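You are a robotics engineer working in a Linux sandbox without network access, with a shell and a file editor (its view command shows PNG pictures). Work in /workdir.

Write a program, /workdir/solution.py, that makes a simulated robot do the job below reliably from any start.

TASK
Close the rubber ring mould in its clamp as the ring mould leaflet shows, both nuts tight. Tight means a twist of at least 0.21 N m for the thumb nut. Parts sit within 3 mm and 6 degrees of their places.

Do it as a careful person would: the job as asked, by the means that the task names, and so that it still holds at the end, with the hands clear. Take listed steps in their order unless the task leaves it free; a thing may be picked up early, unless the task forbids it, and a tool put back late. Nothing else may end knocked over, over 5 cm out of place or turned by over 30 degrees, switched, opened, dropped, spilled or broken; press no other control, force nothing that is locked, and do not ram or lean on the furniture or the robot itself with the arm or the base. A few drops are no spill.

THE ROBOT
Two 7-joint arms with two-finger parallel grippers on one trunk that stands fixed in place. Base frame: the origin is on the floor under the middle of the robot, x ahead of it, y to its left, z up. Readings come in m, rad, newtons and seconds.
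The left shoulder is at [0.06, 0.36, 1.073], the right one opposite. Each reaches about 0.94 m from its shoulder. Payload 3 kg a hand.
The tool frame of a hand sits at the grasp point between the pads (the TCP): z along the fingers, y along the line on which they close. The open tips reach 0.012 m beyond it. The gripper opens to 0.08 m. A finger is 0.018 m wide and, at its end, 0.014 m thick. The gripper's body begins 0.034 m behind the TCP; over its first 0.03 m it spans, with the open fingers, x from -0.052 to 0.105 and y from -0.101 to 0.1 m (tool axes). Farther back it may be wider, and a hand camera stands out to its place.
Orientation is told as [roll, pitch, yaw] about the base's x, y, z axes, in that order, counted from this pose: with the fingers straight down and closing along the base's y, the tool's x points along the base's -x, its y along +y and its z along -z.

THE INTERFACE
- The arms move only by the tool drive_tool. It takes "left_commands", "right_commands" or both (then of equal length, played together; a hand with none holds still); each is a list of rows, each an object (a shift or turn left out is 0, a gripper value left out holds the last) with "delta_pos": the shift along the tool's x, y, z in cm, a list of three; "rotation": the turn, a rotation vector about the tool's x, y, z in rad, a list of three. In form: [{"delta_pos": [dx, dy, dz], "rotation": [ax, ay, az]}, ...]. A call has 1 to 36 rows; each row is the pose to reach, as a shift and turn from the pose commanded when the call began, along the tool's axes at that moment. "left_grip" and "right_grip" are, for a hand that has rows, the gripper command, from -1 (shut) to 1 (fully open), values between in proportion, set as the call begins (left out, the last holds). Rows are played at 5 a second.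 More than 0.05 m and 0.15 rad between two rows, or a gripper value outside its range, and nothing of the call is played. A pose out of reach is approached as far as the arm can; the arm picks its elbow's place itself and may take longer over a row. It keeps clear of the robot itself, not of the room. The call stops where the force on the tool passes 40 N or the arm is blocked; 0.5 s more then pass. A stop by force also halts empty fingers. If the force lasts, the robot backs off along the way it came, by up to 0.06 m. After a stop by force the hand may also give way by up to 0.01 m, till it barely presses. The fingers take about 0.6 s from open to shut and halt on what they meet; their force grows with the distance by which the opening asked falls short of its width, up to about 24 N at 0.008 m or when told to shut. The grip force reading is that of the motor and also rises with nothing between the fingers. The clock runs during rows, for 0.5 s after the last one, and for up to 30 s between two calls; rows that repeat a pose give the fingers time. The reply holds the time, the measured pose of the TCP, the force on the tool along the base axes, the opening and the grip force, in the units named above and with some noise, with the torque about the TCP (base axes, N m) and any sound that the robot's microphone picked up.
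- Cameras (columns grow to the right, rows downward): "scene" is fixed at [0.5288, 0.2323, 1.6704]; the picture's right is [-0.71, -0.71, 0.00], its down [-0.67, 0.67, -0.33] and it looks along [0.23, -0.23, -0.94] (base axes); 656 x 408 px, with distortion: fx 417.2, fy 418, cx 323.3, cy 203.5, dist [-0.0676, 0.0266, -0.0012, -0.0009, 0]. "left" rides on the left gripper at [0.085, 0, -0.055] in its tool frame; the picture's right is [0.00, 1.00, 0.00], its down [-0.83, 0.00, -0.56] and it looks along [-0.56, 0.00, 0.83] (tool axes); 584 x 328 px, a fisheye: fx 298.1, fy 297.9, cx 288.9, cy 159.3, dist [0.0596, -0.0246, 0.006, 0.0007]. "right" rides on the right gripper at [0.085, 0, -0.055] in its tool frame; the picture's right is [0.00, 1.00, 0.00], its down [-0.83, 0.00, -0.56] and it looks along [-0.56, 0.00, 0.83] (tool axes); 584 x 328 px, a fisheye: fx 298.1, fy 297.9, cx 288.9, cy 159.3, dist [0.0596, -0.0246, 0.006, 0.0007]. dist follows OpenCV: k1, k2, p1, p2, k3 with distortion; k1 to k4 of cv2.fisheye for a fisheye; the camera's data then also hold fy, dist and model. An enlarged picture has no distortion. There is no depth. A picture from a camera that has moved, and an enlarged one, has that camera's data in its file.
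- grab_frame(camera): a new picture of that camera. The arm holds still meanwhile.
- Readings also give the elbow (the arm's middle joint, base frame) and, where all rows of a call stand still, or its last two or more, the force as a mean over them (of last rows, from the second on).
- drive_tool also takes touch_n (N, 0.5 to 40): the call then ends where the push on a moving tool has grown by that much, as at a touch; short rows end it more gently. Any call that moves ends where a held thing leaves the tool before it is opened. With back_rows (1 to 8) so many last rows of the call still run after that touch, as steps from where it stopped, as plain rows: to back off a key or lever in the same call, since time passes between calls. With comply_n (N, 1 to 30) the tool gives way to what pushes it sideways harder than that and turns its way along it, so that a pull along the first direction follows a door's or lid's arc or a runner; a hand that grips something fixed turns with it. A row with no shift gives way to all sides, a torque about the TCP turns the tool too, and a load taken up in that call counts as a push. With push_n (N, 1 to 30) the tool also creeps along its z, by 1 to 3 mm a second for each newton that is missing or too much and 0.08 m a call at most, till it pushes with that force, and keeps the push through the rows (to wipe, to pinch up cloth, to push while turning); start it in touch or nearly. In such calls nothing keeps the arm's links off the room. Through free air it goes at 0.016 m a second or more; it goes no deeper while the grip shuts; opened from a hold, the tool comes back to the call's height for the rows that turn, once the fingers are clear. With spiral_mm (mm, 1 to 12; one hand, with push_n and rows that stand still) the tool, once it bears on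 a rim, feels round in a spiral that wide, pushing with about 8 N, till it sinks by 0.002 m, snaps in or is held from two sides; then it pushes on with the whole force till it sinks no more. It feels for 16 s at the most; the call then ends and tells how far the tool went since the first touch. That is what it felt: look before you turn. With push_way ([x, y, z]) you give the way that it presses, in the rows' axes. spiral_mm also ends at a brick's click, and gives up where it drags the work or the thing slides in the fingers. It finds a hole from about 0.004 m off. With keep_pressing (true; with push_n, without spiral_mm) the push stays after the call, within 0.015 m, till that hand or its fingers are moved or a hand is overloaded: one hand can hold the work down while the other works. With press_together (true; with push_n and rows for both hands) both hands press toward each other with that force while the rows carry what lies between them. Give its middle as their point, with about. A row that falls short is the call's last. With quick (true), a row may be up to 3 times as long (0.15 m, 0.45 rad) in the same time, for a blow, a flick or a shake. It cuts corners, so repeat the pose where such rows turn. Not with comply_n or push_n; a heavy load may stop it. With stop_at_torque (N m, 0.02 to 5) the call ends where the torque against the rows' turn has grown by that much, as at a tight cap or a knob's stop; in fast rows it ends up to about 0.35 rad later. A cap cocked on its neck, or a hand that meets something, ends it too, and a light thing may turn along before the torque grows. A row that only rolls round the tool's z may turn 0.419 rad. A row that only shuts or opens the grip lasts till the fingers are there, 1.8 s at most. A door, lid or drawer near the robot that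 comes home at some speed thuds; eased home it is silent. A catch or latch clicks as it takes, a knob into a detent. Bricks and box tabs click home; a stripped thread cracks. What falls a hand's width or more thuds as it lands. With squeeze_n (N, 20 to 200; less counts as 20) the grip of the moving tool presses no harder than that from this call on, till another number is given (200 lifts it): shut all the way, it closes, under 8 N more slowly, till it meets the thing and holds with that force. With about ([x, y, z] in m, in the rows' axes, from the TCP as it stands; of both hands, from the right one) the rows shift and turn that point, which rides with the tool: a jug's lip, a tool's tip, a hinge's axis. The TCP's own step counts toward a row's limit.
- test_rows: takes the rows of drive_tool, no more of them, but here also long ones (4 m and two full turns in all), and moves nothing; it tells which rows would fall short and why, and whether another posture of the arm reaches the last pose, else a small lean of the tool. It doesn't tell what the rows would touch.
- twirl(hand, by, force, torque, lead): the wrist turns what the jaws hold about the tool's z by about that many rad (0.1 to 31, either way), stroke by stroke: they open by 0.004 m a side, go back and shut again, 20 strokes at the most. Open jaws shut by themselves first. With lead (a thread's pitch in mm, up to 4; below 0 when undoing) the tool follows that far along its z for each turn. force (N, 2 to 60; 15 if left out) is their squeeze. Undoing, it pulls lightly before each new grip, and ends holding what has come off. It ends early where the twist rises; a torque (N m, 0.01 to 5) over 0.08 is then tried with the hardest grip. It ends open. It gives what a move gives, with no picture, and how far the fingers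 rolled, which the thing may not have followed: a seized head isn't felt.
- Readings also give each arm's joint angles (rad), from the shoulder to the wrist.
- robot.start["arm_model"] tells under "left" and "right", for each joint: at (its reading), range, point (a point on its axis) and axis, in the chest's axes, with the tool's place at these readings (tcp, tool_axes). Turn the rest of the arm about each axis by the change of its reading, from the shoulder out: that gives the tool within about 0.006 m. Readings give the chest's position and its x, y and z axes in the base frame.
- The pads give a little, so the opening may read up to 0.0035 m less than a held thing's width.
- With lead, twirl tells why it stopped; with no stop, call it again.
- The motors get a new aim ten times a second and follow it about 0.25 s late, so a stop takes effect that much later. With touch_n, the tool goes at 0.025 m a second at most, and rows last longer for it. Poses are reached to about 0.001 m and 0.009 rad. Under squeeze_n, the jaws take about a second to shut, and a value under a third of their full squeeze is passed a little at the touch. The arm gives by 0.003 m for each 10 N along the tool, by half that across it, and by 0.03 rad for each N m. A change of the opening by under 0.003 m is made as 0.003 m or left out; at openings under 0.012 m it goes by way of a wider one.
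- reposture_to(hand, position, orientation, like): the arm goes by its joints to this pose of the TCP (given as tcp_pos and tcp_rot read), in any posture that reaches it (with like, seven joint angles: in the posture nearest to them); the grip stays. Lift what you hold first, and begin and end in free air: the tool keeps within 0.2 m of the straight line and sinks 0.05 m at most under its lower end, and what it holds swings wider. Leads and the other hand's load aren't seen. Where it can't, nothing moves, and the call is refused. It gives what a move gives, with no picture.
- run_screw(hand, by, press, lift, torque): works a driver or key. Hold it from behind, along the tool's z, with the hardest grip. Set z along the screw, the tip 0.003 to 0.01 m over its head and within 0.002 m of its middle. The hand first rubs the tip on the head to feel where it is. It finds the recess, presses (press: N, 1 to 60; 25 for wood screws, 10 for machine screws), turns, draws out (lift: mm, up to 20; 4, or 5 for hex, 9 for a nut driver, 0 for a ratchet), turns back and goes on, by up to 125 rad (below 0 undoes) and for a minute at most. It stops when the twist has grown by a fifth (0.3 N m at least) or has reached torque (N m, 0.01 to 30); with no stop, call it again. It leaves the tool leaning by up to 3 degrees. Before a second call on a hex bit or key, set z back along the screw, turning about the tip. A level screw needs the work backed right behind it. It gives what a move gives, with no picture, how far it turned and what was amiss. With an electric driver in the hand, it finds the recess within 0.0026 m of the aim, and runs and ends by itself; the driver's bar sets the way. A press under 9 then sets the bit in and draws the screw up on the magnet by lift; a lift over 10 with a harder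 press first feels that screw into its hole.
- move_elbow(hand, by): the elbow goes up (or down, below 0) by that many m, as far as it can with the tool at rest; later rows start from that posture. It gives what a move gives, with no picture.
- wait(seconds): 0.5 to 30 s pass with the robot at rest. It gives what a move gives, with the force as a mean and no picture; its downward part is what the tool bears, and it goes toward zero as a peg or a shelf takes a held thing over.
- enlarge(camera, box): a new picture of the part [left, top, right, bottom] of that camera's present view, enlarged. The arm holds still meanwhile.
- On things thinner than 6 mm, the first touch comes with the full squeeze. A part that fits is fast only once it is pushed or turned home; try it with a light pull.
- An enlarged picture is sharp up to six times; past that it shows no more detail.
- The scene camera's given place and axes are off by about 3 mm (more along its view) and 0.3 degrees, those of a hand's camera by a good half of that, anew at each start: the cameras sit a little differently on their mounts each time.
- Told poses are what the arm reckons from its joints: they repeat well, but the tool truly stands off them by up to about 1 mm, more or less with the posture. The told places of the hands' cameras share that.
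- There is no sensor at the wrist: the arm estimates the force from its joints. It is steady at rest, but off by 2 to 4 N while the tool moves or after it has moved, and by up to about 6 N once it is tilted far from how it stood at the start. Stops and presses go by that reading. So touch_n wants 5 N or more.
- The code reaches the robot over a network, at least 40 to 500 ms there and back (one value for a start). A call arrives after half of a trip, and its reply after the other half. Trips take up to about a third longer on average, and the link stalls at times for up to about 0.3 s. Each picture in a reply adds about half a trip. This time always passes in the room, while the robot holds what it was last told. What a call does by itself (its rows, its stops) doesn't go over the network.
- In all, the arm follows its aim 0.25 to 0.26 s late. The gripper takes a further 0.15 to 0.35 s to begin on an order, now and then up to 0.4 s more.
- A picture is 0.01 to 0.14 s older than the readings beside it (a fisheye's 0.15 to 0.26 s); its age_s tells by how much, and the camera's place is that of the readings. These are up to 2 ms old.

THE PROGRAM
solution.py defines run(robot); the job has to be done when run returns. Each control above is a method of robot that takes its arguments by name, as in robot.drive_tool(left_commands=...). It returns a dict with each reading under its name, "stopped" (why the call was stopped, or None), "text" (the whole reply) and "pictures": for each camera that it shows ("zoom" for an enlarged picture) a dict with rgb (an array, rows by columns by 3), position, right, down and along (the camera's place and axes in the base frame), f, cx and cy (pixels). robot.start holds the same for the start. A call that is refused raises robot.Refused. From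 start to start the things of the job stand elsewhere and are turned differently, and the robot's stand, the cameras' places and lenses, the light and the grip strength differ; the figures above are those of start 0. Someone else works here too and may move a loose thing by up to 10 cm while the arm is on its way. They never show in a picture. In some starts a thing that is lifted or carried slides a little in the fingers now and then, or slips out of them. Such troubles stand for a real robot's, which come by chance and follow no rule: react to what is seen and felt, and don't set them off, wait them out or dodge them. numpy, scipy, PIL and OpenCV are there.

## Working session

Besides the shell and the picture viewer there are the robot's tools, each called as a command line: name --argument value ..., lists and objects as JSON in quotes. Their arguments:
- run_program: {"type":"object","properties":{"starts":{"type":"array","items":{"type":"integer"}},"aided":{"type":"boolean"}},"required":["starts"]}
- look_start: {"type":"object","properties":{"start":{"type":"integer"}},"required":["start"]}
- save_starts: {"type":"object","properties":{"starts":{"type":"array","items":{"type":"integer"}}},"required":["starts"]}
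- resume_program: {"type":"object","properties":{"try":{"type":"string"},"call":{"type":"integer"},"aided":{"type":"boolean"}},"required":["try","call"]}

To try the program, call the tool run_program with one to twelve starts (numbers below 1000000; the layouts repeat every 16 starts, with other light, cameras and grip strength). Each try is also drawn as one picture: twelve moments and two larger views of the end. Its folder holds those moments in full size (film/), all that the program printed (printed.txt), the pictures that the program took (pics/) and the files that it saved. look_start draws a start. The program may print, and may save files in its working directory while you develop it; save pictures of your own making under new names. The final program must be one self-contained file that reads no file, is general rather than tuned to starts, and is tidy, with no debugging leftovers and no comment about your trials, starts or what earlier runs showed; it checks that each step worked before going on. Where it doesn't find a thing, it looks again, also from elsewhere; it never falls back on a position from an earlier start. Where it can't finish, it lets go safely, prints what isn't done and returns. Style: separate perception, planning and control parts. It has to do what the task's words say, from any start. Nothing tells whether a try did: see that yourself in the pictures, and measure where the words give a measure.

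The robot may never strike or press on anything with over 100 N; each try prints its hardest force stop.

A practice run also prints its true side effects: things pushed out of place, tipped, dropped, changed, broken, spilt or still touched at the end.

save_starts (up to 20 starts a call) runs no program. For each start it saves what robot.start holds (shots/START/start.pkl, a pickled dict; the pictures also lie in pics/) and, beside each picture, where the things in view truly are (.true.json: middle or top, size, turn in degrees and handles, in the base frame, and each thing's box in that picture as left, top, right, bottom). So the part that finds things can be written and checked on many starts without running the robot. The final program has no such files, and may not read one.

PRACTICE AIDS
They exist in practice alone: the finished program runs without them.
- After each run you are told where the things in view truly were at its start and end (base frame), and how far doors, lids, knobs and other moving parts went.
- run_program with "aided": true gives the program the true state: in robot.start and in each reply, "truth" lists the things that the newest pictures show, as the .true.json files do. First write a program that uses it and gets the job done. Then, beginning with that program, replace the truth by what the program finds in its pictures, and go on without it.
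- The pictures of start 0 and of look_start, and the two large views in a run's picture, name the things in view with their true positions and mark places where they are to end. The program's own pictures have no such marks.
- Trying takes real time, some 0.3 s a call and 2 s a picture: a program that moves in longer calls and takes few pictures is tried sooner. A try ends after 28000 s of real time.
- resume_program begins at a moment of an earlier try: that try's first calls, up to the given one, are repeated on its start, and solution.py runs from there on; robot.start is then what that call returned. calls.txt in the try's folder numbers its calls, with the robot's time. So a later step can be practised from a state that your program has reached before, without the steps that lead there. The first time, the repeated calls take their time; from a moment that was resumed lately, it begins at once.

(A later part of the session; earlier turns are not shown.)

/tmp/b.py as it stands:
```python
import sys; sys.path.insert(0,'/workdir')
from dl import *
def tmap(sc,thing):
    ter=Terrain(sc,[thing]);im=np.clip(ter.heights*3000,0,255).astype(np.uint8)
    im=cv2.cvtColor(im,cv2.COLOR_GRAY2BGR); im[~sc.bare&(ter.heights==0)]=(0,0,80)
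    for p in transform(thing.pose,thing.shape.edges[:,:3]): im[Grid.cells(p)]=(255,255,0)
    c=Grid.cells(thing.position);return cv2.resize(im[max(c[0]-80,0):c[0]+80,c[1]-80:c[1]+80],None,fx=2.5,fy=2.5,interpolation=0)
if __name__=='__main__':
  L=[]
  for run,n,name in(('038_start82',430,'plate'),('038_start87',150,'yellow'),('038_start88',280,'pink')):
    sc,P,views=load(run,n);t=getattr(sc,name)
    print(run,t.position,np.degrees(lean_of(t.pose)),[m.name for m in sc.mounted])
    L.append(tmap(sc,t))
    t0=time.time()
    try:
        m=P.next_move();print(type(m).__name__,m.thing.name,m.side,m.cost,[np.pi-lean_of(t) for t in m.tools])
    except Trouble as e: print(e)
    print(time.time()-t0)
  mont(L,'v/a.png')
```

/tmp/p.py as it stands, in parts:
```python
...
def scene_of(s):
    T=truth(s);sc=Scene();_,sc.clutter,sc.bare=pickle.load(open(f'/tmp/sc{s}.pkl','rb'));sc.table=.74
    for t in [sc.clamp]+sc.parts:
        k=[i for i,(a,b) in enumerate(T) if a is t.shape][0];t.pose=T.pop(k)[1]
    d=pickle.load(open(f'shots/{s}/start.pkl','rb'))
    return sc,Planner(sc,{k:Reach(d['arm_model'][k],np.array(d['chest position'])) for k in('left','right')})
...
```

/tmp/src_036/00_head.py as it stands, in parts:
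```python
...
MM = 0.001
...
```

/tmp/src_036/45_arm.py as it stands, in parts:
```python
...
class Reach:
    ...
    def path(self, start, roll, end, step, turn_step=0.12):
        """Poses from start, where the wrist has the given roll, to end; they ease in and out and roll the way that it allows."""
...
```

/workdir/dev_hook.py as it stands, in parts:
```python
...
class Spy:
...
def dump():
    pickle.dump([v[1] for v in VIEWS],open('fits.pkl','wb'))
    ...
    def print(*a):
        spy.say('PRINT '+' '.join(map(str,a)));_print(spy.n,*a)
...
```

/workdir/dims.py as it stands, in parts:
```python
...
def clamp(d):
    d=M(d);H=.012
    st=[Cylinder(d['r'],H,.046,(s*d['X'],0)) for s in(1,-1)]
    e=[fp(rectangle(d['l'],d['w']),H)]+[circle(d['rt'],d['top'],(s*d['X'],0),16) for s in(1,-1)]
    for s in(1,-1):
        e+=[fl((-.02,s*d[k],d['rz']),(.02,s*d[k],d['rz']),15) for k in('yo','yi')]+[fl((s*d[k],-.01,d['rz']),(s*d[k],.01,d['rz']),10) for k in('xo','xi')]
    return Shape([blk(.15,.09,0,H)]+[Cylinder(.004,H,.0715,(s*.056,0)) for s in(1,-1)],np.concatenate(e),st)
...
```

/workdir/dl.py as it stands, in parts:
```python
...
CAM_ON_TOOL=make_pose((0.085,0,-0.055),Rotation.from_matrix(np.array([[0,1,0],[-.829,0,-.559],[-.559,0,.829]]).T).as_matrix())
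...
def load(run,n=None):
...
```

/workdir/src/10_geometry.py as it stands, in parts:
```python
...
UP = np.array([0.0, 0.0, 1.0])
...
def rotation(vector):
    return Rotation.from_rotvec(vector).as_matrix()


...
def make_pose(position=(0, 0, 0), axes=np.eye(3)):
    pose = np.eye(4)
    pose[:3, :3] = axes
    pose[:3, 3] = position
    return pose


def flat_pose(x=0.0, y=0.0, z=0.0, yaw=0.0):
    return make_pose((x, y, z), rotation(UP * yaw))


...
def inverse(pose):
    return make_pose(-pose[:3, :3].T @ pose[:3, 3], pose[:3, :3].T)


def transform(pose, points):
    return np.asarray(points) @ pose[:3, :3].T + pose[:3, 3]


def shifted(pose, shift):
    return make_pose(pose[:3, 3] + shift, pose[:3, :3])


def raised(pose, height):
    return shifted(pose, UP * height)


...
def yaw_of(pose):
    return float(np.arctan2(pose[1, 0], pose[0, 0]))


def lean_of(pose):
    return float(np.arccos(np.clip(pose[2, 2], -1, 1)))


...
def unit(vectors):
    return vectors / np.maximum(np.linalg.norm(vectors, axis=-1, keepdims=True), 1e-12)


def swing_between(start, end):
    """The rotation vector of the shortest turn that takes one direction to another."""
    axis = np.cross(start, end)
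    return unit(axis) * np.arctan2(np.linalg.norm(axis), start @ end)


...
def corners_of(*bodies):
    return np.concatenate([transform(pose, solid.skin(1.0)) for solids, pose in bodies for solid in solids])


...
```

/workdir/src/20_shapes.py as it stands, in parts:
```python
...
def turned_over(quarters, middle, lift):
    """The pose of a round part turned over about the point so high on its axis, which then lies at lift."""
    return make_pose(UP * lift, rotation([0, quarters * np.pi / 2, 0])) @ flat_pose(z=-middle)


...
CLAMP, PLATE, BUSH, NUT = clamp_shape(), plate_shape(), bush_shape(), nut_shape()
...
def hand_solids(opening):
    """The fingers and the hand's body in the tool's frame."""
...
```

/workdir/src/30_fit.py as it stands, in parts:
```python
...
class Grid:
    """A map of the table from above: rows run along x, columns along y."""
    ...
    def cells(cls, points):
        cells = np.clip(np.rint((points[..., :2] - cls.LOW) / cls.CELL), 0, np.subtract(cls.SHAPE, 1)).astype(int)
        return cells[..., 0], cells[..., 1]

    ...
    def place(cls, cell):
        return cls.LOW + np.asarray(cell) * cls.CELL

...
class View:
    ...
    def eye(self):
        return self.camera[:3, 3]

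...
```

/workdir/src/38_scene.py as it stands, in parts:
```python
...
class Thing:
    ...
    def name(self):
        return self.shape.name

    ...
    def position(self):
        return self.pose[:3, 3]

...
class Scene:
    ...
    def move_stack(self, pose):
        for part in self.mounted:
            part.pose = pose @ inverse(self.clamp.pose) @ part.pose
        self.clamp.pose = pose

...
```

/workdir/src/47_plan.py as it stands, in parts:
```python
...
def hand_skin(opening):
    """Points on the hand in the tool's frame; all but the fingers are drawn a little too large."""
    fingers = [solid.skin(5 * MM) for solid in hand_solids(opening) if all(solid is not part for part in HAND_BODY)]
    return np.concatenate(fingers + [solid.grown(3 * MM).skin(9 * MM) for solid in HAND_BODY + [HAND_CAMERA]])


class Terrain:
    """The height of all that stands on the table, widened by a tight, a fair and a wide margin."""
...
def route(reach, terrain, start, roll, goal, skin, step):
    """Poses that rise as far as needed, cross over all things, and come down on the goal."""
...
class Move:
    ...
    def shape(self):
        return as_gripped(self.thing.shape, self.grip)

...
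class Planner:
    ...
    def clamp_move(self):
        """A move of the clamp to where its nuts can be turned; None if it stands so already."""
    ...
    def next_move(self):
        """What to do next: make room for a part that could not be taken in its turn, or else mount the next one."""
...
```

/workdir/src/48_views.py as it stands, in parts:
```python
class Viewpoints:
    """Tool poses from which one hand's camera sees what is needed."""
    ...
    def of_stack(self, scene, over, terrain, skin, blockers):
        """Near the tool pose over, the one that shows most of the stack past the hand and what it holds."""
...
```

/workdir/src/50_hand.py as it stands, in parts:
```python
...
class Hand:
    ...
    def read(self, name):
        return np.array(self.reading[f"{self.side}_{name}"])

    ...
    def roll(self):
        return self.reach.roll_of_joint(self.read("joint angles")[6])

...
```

View /workdir/v/a.png

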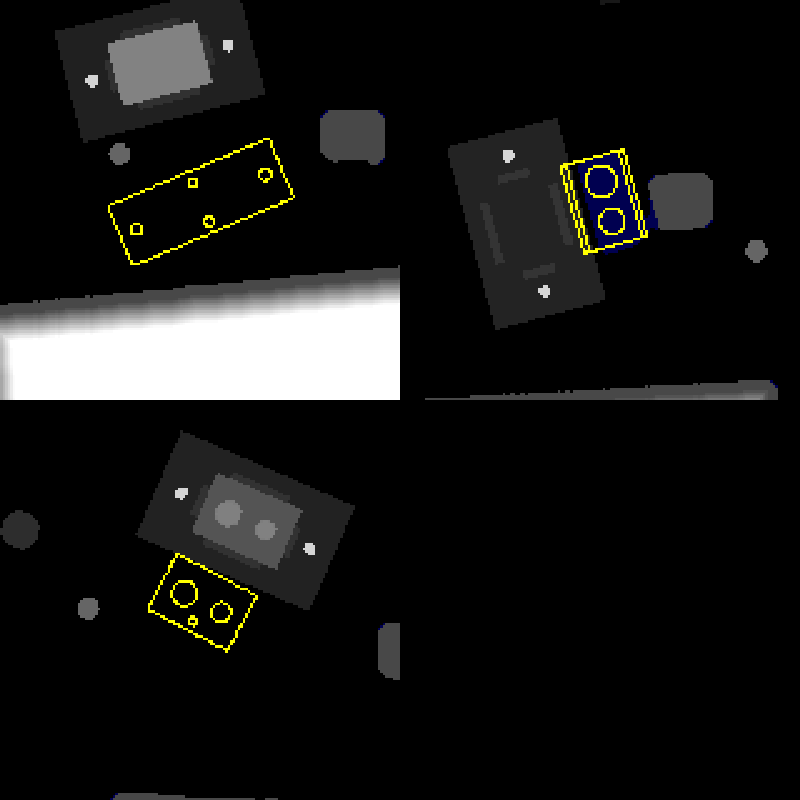

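```bash
cd /workdir && cat /tmp/p.py; cat src/48_views.py src/45_arm.py; cat chaos.py; python -c "import mujoco" ; sed -n 1,185p src/10_geometry.py | grep -n "^def \|^class \|    def "
```

```text
import sys; sys.path.insert(0,'/workdir')
from dl import *
def scene_of(s):
    T=truth(s);sc=Scene();_,sc.clutter,sc.bare=pickle.load(open(f'/tmp/sc{s}.pkl','rb'));sc.table=.74
    for t in [sc.clamp]+sc.parts:
        k=[i for i,(a,b) in enumerate(T) if a is t.shape][0];t.pose=T.pop(k)[1]
    d=pickle.load(open(f'shots/{s}/start.pkl','rb'))
    return sc,Planner(sc,{k:Reach(d['arm_model'][k],np.array(d['chest position'])) for k in('left','right')})
def fmt(m):
    t=m.thing.pose@m.grip
    return f"{(chr(83)+chr(76)+chr(32)) if m.slides else str()}{m.thing.name[:3]}:{m.side[0]}{'' if m.place.host else '>'+str((m.place.pose[:2,3]-m.thing.position[:2]).round(2))+str(round(wrapped(yaw_of(m.place.pose)-yaw_of(m.thing.pose)),1))}{'t%.2f'%(np.pi-lean_of(t)) if np.pi-lean_of(t)>.01 else ''} {m.cost:.1f}"
if __name__=='__main__':
  for s in range(int(sys.argv[1]),int(sys.argv[2])):
    sc,P=scene_of(s);t0=time.time();o=[]
    try:
        m=P.clamp_move()
        if m: o.append(fmt(m));sc.clamp.pose=m.place.pose
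        while len(sc.mounted)<8 and len(o)<16:
            m=P.next_move()
            if isinstance(m,Drag): o.append(f'DRAG {m.thing.name} {m.side} {m.shift} t{np.pi-lean_of(m.start):.2f} {m.cost:.1f}');m.thing.pose=shifted(m.thing.pose,m.shift);continue
            o.append(fmt(m));m.thing.pose=m.place.pose
            if m.place.host: sc.mounted.append(m.thing)
    except Trouble as e: o.append(str(e))
    print(s,' | '.join(o),round(time.time()-t0,1))
class Viewpoints:
    """Tool poses from which one hand's camera sees what is needed."""

    SURVEY_ROUNDS = ([(0.52, 0.16, 0.0, -0.48), (0.76, 0.16, 0.0, -0.30)],
                     [(0.86, 0.04, 0.0, -0.05), (0.60, 0.34, 0.0, -0.45), (0.60, -0.05, -0.5, -0.35)])

    def __init__(self, reach, camera_on_tool):
        self.reach, self.camera_on_tool = reach, camera_on_tool

    def aimed_at(self, target, distance, yaw, tilt=0.0):
        axes = tool_axes(yaw, tilt)
        return make_pose(target - axes @ transform(self.camera_on_tool, (0, 0, distance)), axes)

    def usable(self, tool, terrain, skin):
        return (self.reach.slack(tool) > 8 * MM and self.reach.roll_slack(tool) > 0
                and terrain.clearances(transform(tool, skin))[2] > 10 * MM)

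    def survey(self, round_number, height):
        outward = np.sign(self.reach.shoulder[1])
        tools = [self.aimed_at(np.array([x, outward * y, height - 0.43]), 0.44, outward * yaw, tilt)
                 for x, y, yaw, tilt in self.SURVEY_ROUNDS[round_number]]
        return [tool for tool in tools if self.reach.allows(tool)]

    def all_round(self, target, distance, terrain):
        """Views of the target from all sides, in the order of the wrist's roll."""
        ahead = heading_of(target - self.reach.shoulder)
        rolls = np.linspace(self.reach.roll_range[0] + 0.55, self.reach.roll_range[1] - 0.55, 4)
        tools = [self.aimed_at(target, distance, ahead + roll) for roll in rolls]
        tools.insert(2, self.aimed_at(target, distance + 0.05, ahead + rolls.mean(), -0.45))
        return [tool for tool in tools if self.usable(tool, terrain, hand_skin(FULL_OPENING))]

    def facing(self, target, normal, terrain):
        """A view down onto the target from the side of the normal, or from the arm's own side; None if there is none."""
        ahead = heading_of(target - self.reach.shoulder if normal is None else -normal)
        tools = (self.aimed_at(target, 0.21, ahead + turn, tilt) for turn in (0, 0.4, -0.4, 0.7, -0.7) for tilt in (0.1, -0.1))
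        return next((tool for tool in tools if self.usable(tool, terrain, hand_skin(FULL_OPENING))), None)

    def of_stack(self, scene, over, terrain, skin, blockers):
        """Near the tool pose over, the one that shows most of the stack past the hand and what it holds."""
        def worth(tool):
            view = View.imagined(tool @ self.camera_on_tool, [(solids, tool @ pose) for solids, pose in blockers])
            shown = len(visible_edges(view, shape, scene.clamp.pose, ()))
            return np.log(shown + 1) - 3 * np.linalg.norm(tool[:3, 3] - over[:3, 3])

        shape = scene.stack_shape()
        ahead, aside = (unit(over[:3, axis] * (1, 1, 0)) for axis in (0, 1))
        tools = [shifted(over, -back * ahead + side * aside + up * UP) for back in (0.0, 0.03, 0.06)
                 for side in (0.0, 0.06, -0.06, 0.11, -0.11) for up in (0.05, 0.08, 0.11)]
        return max((tool for tool in tools if self.usable(tool, terrain, skin)), key=worth, default=raised(over, 0.08))


# ======================================================================================
# Planning
# ======================================================================================

class Reach:
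    """What one arm can reach, and the paths of its tool."""

    STRETCH_MARGIN = 0.009
    ROLL_MARGIN = 0.25

    def __init__(self, model, chest):
        points = np.array(model["point"]) + chest
        axes = np.array(model["axis"])
        start = make_pose(np.array(model["tcp"]) + chest, np.array(model["tool_axes"]).T)
        wrist = transform(inverse(start), points[5])
        self.shoulder = points[0]
        self.stretch = np.linalg.norm(points[3] - points[0]) + np.linalg.norm(points[5] - points[3])
        self.wrist_back, self.wrist_aside = -wrist[2], np.hypot(*wrist[:2])
        self.roll_sense = -np.sign(axes[6] @ start[:3, 2])
        self.roll_zero = heading_of(wrist) - self.roll_sense * model["at"][6]
        self.roll_range = np.sort(self.roll_of_joint(np.array(model["range"][6])))

    def roll_of_joint(self, angle):
        return self.roll_zero + self.roll_sense * angle

    def _forearm(self, pose):
        """Roughly the forearm's direction, with the elbow up."""
        return unit(unit(pose[:3, 3] - self.wrist_back * pose[:3, 2] - self.shoulder) - 0.25 * UP)

    def _outward(self, pose):
        """The direction from the wrist to the tool's axis."""
        forearm, along = self._forearm(pose), pose[:3, 2]
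        return unit(forearm - (forearm @ along) * along)

    def bend(self, pose):
        """The angle by which the tool points more steeply down than the forearm."""
        forearm, along = self._forearm(pose), pose[:3, 2]
        return np.arccos(forearm @ along) * np.sign(forearm[2] - along[2] + 0.2)

    def slack(self, pose):
        """How much farther the arm could still stretch at this pose."""
        wrist = pose[:3, 3] - self.wrist_back * pose[:3, 2] - self.wrist_aside * self._outward(pose)
        return self.stretch - self.STRETCH_MARGIN - np.linalg.norm(wrist - self.shoulder)

    def roll(self, pose):
        """The last joint's turn at this pose, counted anticlockwise from above."""
        outward = self._outward(pose) @ pose[:3, :3]
        middle = self.roll_range.mean()
        return middle + wrapped(heading_of(-outward) - middle)

    def roll_slack(self, pose):
        roll = self.roll(pose)
        return min(roll - self.roll_range[0], self.roll_range[1] - roll) - self.ROLL_MARGIN

    def allows(self, pose):
        return self.slack(pose) > 0 and self.roll_slack(pose) > 0

    def _swing_and_twist(self, pose, roll):
        swing = swing_between(-UP, pose[:3, 2])
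        twist = yaw_of(rotation(-swing) @ pose[:3, :3] @ FINGERS_DOWN)
        expected = heading_of(pose[:3, 3] - self.shoulder) + roll
        return np.append(swing, expected + wrapped(twist - expected))

    def path(self, start, roll, end, step, turn_step=0.12):
        """Poses from start, where the wrist has the given roll, to end; they ease in and out and roll the way that it allows."""
        travel = end[:3, 3] - start[:3, 3]
        slight = is_near(start, raised(end, -travel[2]), 0.03, 0.15)
        first, last = self._swing_and_twist(start, roll), self._swing_and_twist(end, roll if slight else self.roll(end))
        length = max(np.linalg.norm(travel) / step, np.linalg.norm(last - first) / turn_step)
        count = int(np.ceil(length)) + (2 if length > 2 else 0) or 1
        pace = np.minimum(1, np.minimum(np.arange(count) + 1, count - np.arange(count)) / 3) if length > 2 else np.ones(count)
        pace = pace if pace.sum() >= length else np.insert(pace, count // 2, 1.0)
        poses = []
        for share in np.cumsum(pace) / pace.sum():
            turn = first + share * (last - first)
            poses.append(make_pose(start[:3, 3] + share * travel, rotation(turn[:3]) @ tool_axes(turn[3])))
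        return poses


def chaos(job, spy):
    rng=np.random.default_rng(int(abs(spy.start['pictures']['left']['f'])*1e3)+SEED)
    todo=[t for t in job.scene.parts if t.name.split()[0] in DROP for _ in range(DROP[t.name.split()[0]])]
    armed=[];streak=[0]
    Job.TROUBLES_ALLOWED=40
    _lu=Job.line_up
    def lu(self,hand,place):
        t=self.scene.held
        if place.host:
            streak[0]=min(streak[0],1)
            if t in todo:
                todo.remove(t);k=int(rng.random()<.5);armed[:]=[k,rng.uniform(.45,1) if k==0 else rng.uniform(.1,.9)]
        return _lu(self,hand,place)
    Job.line_up=lu
    _tr=Hand.travel
    def tr(self,goal,terrain,opening=None):
        if armed and self.load:
            if armed[0]==0:
                share=armed[1];armed.clear();streak[0]=0
                poses=route(self.reach,terrain,self.pose,self.roll,goal,self.skin,0.012)
                self.follow(poses[:max(1,int(share*len(poses)))])
                p=self.pose@self.load_pose
                spy.say(f"CHAOS drop {self.load.name} at {p[:3,3]*1e3} rel={transform(inverse(job.scene.clamp.pose),p[:3,3])*1e3}")
                self.play([self.pose]*3,grip_command(min(self.opening+.02,.08)))
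                return
            armed[0]-=1
        return _tr(self,goal,terrain,opening)
    Hand.travel=tr
    _ts=Job.take_stock
    def ts(self):
        streak[0]+=1
        if streak[0]>3: raise KeyboardInterrupt('stuck')
        return _ts(self)
    Job.take_stock=ts
    _ci=Job.check_in_place
    def ci(self,*a):
        _ci(self,*a);streak[0]=0
    Job.check_in_place=ci
10:def rotation(vector):
14:def rotation_vector(matrix):
18:def make_pose(position=(0, 0, 0), axes=np.eye(3)):
25:def flat_pose(x=0.0, y=0.0, z=0.0, yaw=0.0):
29:def tool_axes(yaw, tilt=0.0):
34:def inverse(pose):
38:def transform(pose, points):
42:def shifted(pose, shift):
46:def raised(pose, height):
50:def nudged(pose, step):
55:def yaw_of(pose):
59:def lean_of(pose):
63:def is_upright(pose):
67:def heading_of(direction):
71:def wrapped(angle, period=2 * np.pi):
75:def unit(vectors):
79:def swing_between(start, end):
85:def pose_difference(target, pose):
89:def is_near(pose, other, distance, angle):
93:def slab_span(start, step, low, high):
101:class Box:
105:    def distance(self, points):
109:    def hides(self, eye, points, margin):
113:    def grown(self, margin):
116:    def skin(self, spacing):
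123:class Cylinder:
129:    def distance(self, points):
134:    def hides(self, eye, points, margin):
144:    def grown(self, margin):
147:    def skin(self, spacing):
151:    def flanks(self, eye):
160:def corners_of(*bodies):
164:def line(start, end, spacing=2 * MM):
172:def circle(radius, z, centre=(0.0, 0.0), count=40):
178:def polygon(corners, z):
182:def rectangle(length, width):
```

```bash
cd /workdir && cat > /tmp/mc.py <<'E'
import sys; sys.path.insert(0,'/tmp')
from p import *
import p as M
from scipy.optimize import minimize
from b import tmap
def rest(sc,thing,pose,rng):
    sh=thing.shape;ter=Terrain(sc,[thing]);pts=np.concatenate([s.skin(3*MM) for s in sh.solids])
    com=UP*(27*MM if sh is BUSH else sh.height/2)
    base=flat_pose(yaw=yaw_of(pose)+rng.normal()*(3 if sh.is_round else .2))
    u=rng.random()
    if sh.is_round and u<.8: base=base@make_pose(axes=rotation([0,np.pi/2,0]))
    elif (sh.soft or sh is BUSH) and u>.88: base=base@make_pose(axes=rotation([np.pi,0,0]))
    xy=pose[:2,3]+rng.normal(size=2)*(.03 if sh.is_round else .012)
    def P(x):
        p=make_pose((*(xy+x[2:]*.05),0),rotation([x[0],x[1],0])@base[:3,:3])@make_pose(-com)
        w=transform(p,pts);return raised(p,(sc.table+ter.heights[Grid.cells(w)]-w[:,2]).max())
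    f=lambda x: transform(P(x),com)[2]+(.15 if sh.is_round else .4)*.05*np.hypot(*x[2:])+1e-4*np.hypot(*x[:2])
    x=np.zeros(4);fx=f(x)
    for s in np.geomspace(.25,.01,500):
        y=x+s*rng.normal(size=4)*(rng.random(4)<.6);fy=f(y)
        if fy<fx: x,fx=y,fy
    return P(x)
def apply(sc,m):
    if isinstance(m,Drag):
        t=m.thing;t.pose=shifted(t.pose,m.shift)
    elif m.thing is sc.clamp: sc.move_stack(m.place.pose);return
    else:
        t=m.thing;t.pose=m.place.pose
        if m.place.host: sc.mounted.append(t);return
    # settle
    A=t.pose[:3,:3];com=transform(t.pose,UP*t.shape.height/2)
    if t.shape.is_round and abs(A[2,2])<.7: sw=swing_between(A[:,2],unit(A[:,2]*(1,1,0)))
    else: k=2 if t.shape.is_round else np.abs(A[2]).argmax();sw=swing_between(A[:,k]*np.sign(A[2,k]),UP)
    p=make_pose(com,rotation(sw)@A)@flat_pose(z=-t.shape.height/2)
    t.pose=raised(p,sc.table-corners_of((t.shape.solids,p))[:,2].min())
def tag(m): return ('DRAG' if isinstance(m,Drag) else 'mount' if m.place.host else 'mv')+':'+m.thing.name[:3]
def cases(s,K):
    rng=np.random.default_rng(s);sc,P=scene_of(s);out=[]
    m=P.clamp_move()
    if m: sc.clamp.pose=m.place.pose
    T=[sc.clamp]+sc.parts
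    while len(sc.mounted)<8:
        m=P.next_move()
        if not isinstance(m,Drag) and m.place.host and m.thing.shape is not NUT:
            R=P.reaches[m.side];a,b=m.tools;ter=Terrain(sc,[m.thing]);lp=inverse(m.grip)
            skin=np.concatenate([hand_skin(m.shape.width)]+[transform(lp,x.skin(8*MM)) for x in m.shape.solids])
            v=Viewpoints(R,CAM_ON_TOOL).of_stack(sc,b,ter,skin,[(hand_solids(m.shape.width),np.eye(4)),(m.shape.solids,lp)])
            a=raised(a,.015);path=[a]*2+route(R,ter,a,R.roll(a),v,skin,.03)+[v]*4+route(R,ter,v,R.roll(v),raised(b,m.place.entry+.015),skin,.03)
            for k in range(K):
                pose=rest(sc,m.thing,path[rng.integers(len(path))]@lp,rng)
                out.append((s,T.index(m.thing),[pose if t is m.thing else t.pose for t in T],[T.index(t) for t in sc.mounted]))
        apply(sc,m)
    return out
def setup(c):
    sc,P=scene_of(c[0]);T=[sc.clamp]+sc.parts
    for t,p in zip(T,c[2]): t.pose=p
    sc.mounted=[T[i] for i in c[3]];return sc,P,T[c[1]]
def solve(c):
    sc,P,t=setup(c);o=[]
    try:
        while t not in sc.mounted and len(o)<7:
            m=P.next_move();o.append(tag(m));apply(sc,m)
    except Trouble as e: o.append('STUCK')
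    return t in sc.mounted,o
if __name__=='__main__':
    import multiprocessing as mp,collections
    if sys.argv[1]=='gen':
        with mp.Pool(2) as p: C=sum(p.starmap(cases,[(s,5) for s in range(16)]),[])
        pickle.dump(C,open('/tmp/mc.pkl','wb'))
    else:
        C=pickle.load(open('/tmp/mc.pkl','rb'))
        I=pickle.load(open('/tmp/mcbad.pkl','rb')) if sys.argv[1]=='bad' else range(len(C))
        with mp.Pool(2) as p: R=p.map(solve,[C[i] for i in I],4)
        N='clamp yellow stout slim pink plate n n bush'.split()
        for k in (1,2,3,4,5,8):
            r=[(i,x) for i,x in zip(I,R) if C[i][1]==k]
            print(N[k],sum(x[0] for i,x in r),'/',len(r),[i for i,x in r if not x[0]]);print('   ',dict(collections.Counter(' '.join(x[1]) for i,x in r).most_common(7)))
        if sys.argv[1]!='bad': pickle.dump([i for i,x in zip(I,R) if not x[0]],open('/tmp/mcbad.pkl','wb'))
E
sed -i 's/^from dl import \*/from dl import */' /tmp/b.py
export OMP_NUM_THREADS=1 OPENBLAS_NUM_THREADS=1; time python /tmp/mc.py gen && time python /tmp/mc.py all
```

```text
yellow 69 / 80 [4, 94, 120, 124, 181, 240, 241, 244, 360, 391, 454]
    {'mount:yel': 54, 'STUCK': 11, 'mv:cla mount:yel': 6, 'mv:yel mount:yel': 4, 'DRAG:yel mount:yel': 2, 'mv:cla mv:yel mount:yel': 1, 'mv:yel mv:yel mount:yel': 1}
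stout 56 / 80 [8, 36, 37, 67, 95, 127, 128, 185, 188, 189, 216, 217, 245, 249, 275, 279, 306, 336, 398, 425, 426, 427, 457, 459]
    {'mount:sto': 17, 'mv:sto mount:sto': 11, 'mv:cla mv:sto mount:sto': 10, 'mv:sto mv:sto mv:sto mv:sto mv:sto mv:sto mv:sto': 10, 'mv:sto mv:sto mount:sto': 9, 'mv:cla mv:sto mv:sto mv:sto mv:sto mv:sto mv:sto': 6, 'STUCK': 5}
slim 49 / 80 [10, 11, 13, 42, 43, 44, 73, 102, 104, 130, 131, 160, 164, 190, 220, 222, 281, 283, 310, 312, 313, 314, 342, 343, 371, 372, 402, 430, 432, 460, 461]
    {'mount:sli': 13, 'mv:sli mv:sli mount:sli': 13, 'mv:sli mv:sli mv:sli mv:sli mv:sli mv:sli mv:sli': 12, 'mv:cla mv:sli mv:sli mv:sli mv:sli mv:sli mv:sli': 10, 'mv:sli mount:sli': 9, 'STUCK': 7, 'mv:cla mv:sli mv:sli mount:sli': 6}
pink 60 / 80 [47, 48, 75, 78, 79, 106, 107, 108, 109, 135, 139, 165, 229, 289, 316, 349, 405, 407, 436, 468]
    {'mount:pin': 43, 'STUCK': 15, 'mv:cla mount:pin': 10, 'mv:pin mv:pin mv:pin mount:pin': 4, 'mv:pin mv:thu mv:thu mv:thu mv:thu mv:thu mv:thu': 3, 'mv:pin mv:pin mv:pin mv:pin mount:pin': 1, 'mv:pin mv:spr mv:spr mv:spr mv:spr mv:spr mv:spr': 1}
plate 65 / 80 [114, 140, 142, 262, 290, 294, 320, 322, 323, 351, 353, 382, 384, 410, 472]
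    {'mount:pre': 51, 'STUCK': 15, 'mv:cla mount:pre': 11, 'DRAG:pre mount:pre': 2, 'mv:cla mv:spr mount:pre': 1}
bush 72 / 80 [55, 117, 205, 297, 357, 477, 478, 479]
    {'mv:cla mv:spr mv:spr mount:spr': 26, 'mv:spr mv:spr mount:spr': 25, 'mv:spr mount:spr': 9, 'STUCK': 8, 'mv:cla mv:spr mount:spr': 5, 'mv:spr mv:spr mv:spr mount:spr': 4, 'mv:cla mv:spr mv:spr mv:spr mount:spr': 3}
real	0m39.441s
user	1m8.239s
sys	0m2.699s

real	6m18.012s
user	12m17.566s
sys	0m7.749s
```

```bash
cd /workdir && python - <<'E'
import re
s=open('/tmp/mc.py').read()
s=s.replace("    t.pose=raised(p,sc.table-","    if t.shape.reversible and p[2,2]<-.5: p=p@turned_over(2,t.shape.height/2,t.shape.height/2)\n    t.pose=raised(p,sc.table-")
open('/tmp/mc.py','w').write(s)
E
cat > /tmp/mv.py <<'E'
import sys; sys.path.insert(0,'/tmp')
from mc import *
C=pickle.load(open('/tmp/mc.pkl','rb'));L=[]
for i in map(int,sys.argv[1:]):
    sc,P,t=setup(C[i])
    ter=Terrain(sc,[t]);im=np.clip(np.sqrt(ter.heights/.08)*255,0,255).astype(np.uint8)
    im=cv2.cvtColor(im,cv2.COLOR_GRAY2BGR); im[~sc.bare&(ter.heights==0)]=(0,0,80)
    for p in transform(t.pose,t.shape.edges[:,:3]): im[Grid.cells(p)]=(255,255,0)
    c=Grid.cells(t.position);im=cv2.resize(im[max(c[0]-70,0):c[0]+70,c[1]-70:c[1]+70],(190,190),interpolation=1)
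    cv2.putText(im,f"{i} l{np.degrees(lean_of(t.pose)):.0f} z{(t.position[2]-.74)*1e3:.0f} x{t.position[0]:.2f}",(2,12),0,.42,(0,255,0),1);im[:,0]=im[0]=(255,0,0);L.append(im)
while len(L)%7: L.append(0*L[0])
cv2.imwrite('/workdir/v/a.png',np.vstack([np.hstack(L[k:k+7]) for k in range(0,len(L),7)])[...,::-1])
E
python /tmp/mv.py 114 140 142 262 290 294 320 322 323 351 353 382 384 410 472 55 117 205 297 357 477 478 479 4 94 120 124 181 240 241 244 360 391 454
```

```text
(no output)
```

View /workdir/v/a.png

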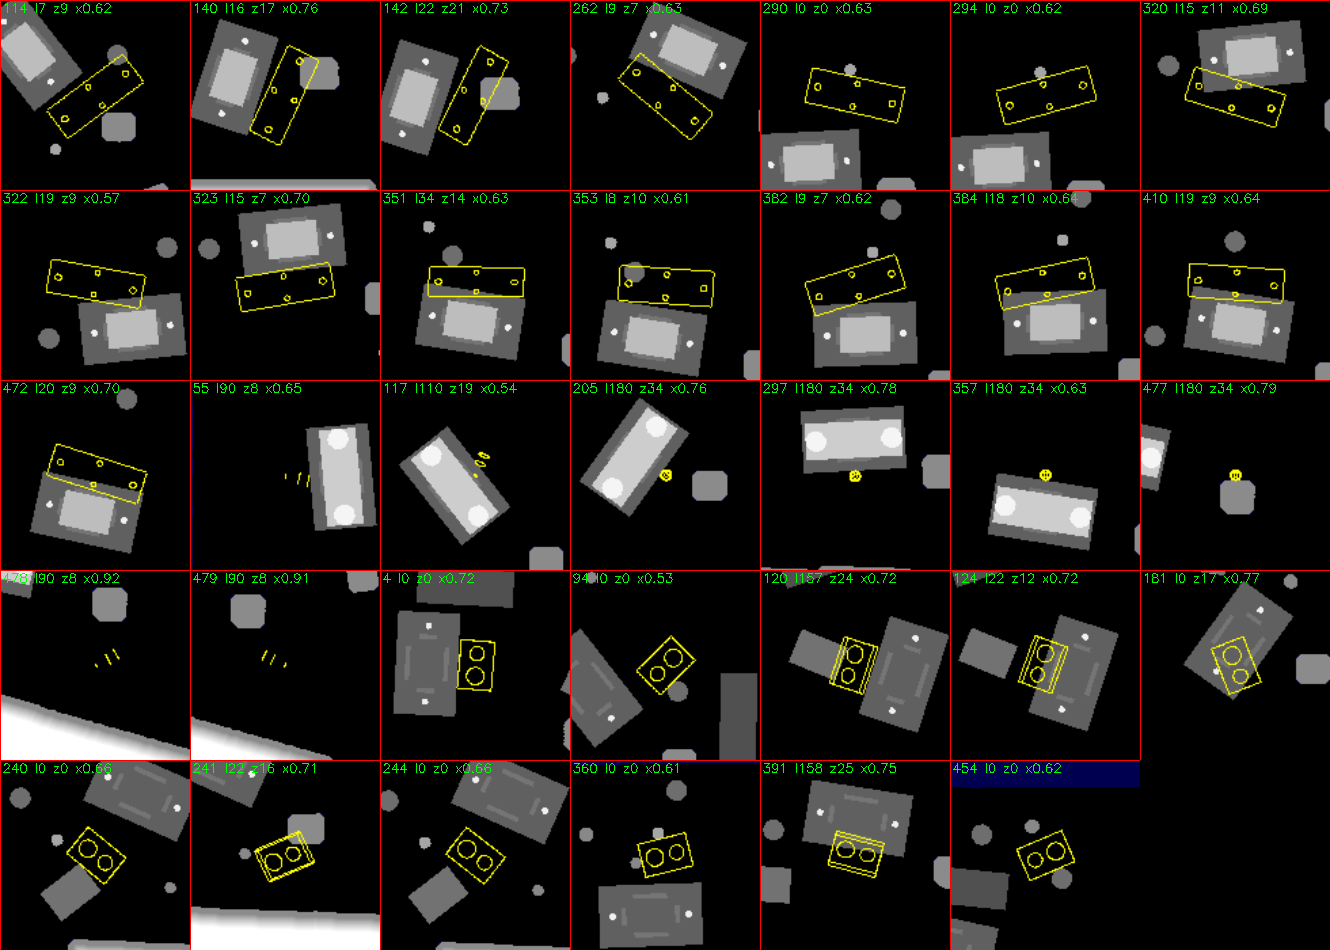

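```bash
cd /workdir && rm -rf /tmp/src_038 && cp -r src /tmp/src_038 && cat ed.py && grep -n "covers(" src/*.py | cut -c1-150 && sed -n 1,23p src/00_head.py && grep -n "class Grid" -A30 src/3*.py | cut -d- -f3- && sed -n 113,122p src/10_geometry.py && sed -n 147,163p src/10_geometry.py; grep -n "ALL_YAWS =" src/*
```

```text
def sub(f,a,b):
    f='/workdir/'+f;s=open(f).read();assert s.count(a)==1,(f,a,s.count(a));open(f,'w').write(s.replace(a,b))
def between(f,a,b,new):
    f='/workdir/'+f;s=open(f).read();i=s.index(a);j=s.index(b,i) if b else len(s);open(f,'w').write(s[:i]+new+s[j:])
src/38_scene.py:21:    def covers(self, point, margin):
src/38_scene.py:36:    return any(thing.shape.colour == shape.colour and thing.covers(spot, margin) for thing in things)
src/47_plan.py:351:        return any(other.pose is not None and other.shape.width > thing.shape.width and other.covers(thing.position, 0.0)
src/47_plan.py:409:        return self.best_clamp_move(cost_after) if hemmed_in and not self.scene.clamp.covers(thing.position, 0.0) else None
"""Close the rubber ring mould in its clamp, in the order of the leaflet.

The file has five parts: geometry, the shapes of the things, perception, planning and control.
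Lengths are in metres, poses are 4 x 4 matrices, and a part's origin is the middle of its underside.
"""
import copy
import itertools
from contextlib import contextmanager, suppress
from dataclasses import dataclass, field, replace
from functools import cached_property, lru_cache

import cv2
import numpy as np
from scipy import ndimage
from scipy.spatial.transform import Rotation

MM = 0.001


class Trouble(Exception):
    """A step did not work out."""


src/30_fit.py:5:class Grid:
    """A map of the table from above: rows run along x, columns along y."""

    CELL, LOW, SHAPE = 2 * MM, np.array([0.2, -0.7]), (520, 700)

    @classmethod
    def cells(cls, points):
        cells = np.clip(np.rint((points[..., :2] - cls.LOW) / cls.CELL), 0, np.subtract(cls.SHAPE, 1)).astype(int)
        return cells[..., 0], cells[..., 1]

    @classmethod
    def place(cls, cell):
        return cls.LOW + np.asarray(cell) * cls.CELL

    @classmethod
    def paint(cls, image, points, value):
        """Fill the convex hull of the points."""
        corners = np.rint(16 * (points[:, :2] - cls.LOW)[:, ::-1] / cls.CELL).astype(np.int32)
        return cv2.fillConvexPoly(image, cv2.convexHull(corners), value, shift=4)

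    @classmethod
    def depth_inside(cls, mask):
        return cv2.distanceTransform(mask.astype(np.uint8), cv2.DIST_L2, 5) * cls.CELL


class View:
    """An undistorted picture, the camera's pose, and the things that may stand in its way."""

    TABLE_TINT = np.array([0.72, 1.0, 1.28])

    def __init__(self, picture, camera, blockers=()):
    def grown(self, margin):
        return Box(np.subtract(self.low, margin), np.add(self.high, margin))

    def skin(self, spacing):
        ticks = [np.linspace(a, b, int(np.ceil((b - a) / spacing)) + 1) for a, b in zip(self.low, self.high)]
        points = np.stack(np.meshgrid(*ticks), -1).reshape(-1, 3)
        return points[self.distance(points) > -1e-6]


@dataclass
    def skin(self, spacing):
        levels = np.linspace(self.bottom, self.top, int(np.ceil((self.top - self.bottom) / spacing)) + 1)
        return np.concatenate([circle(self.radius, z, self.centre, 12)[:, :3] for z in levels])

    def flanks(self, eye):
        """The two lines along which the side passes out of sight."""
        towards = eye[:2] - self.centre
        spread = np.arccos(min(self.radius / max(np.linalg.norm(towards), 1e-9), 1.0))
        angles = np.arctan2(towards[1], towards[0]) + np.array([-spread, spread])
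        feet = self.centre + self.radius * np.stack([np.cos(angles), np.sin(angles)], -1)
        return np.concatenate([line((*foot, self.bottom), (*foot, self.top), 1 * MM) for foot in feet])


def corners_of(*bodies):
    return np.concatenate([transform(pose, solid.skin(1.0)) for solids, pose in bodies for solid in solids])


src/10_geometry.py:7:ALL_YAWS = np.radians(np.arange(0, 360, 15))
```

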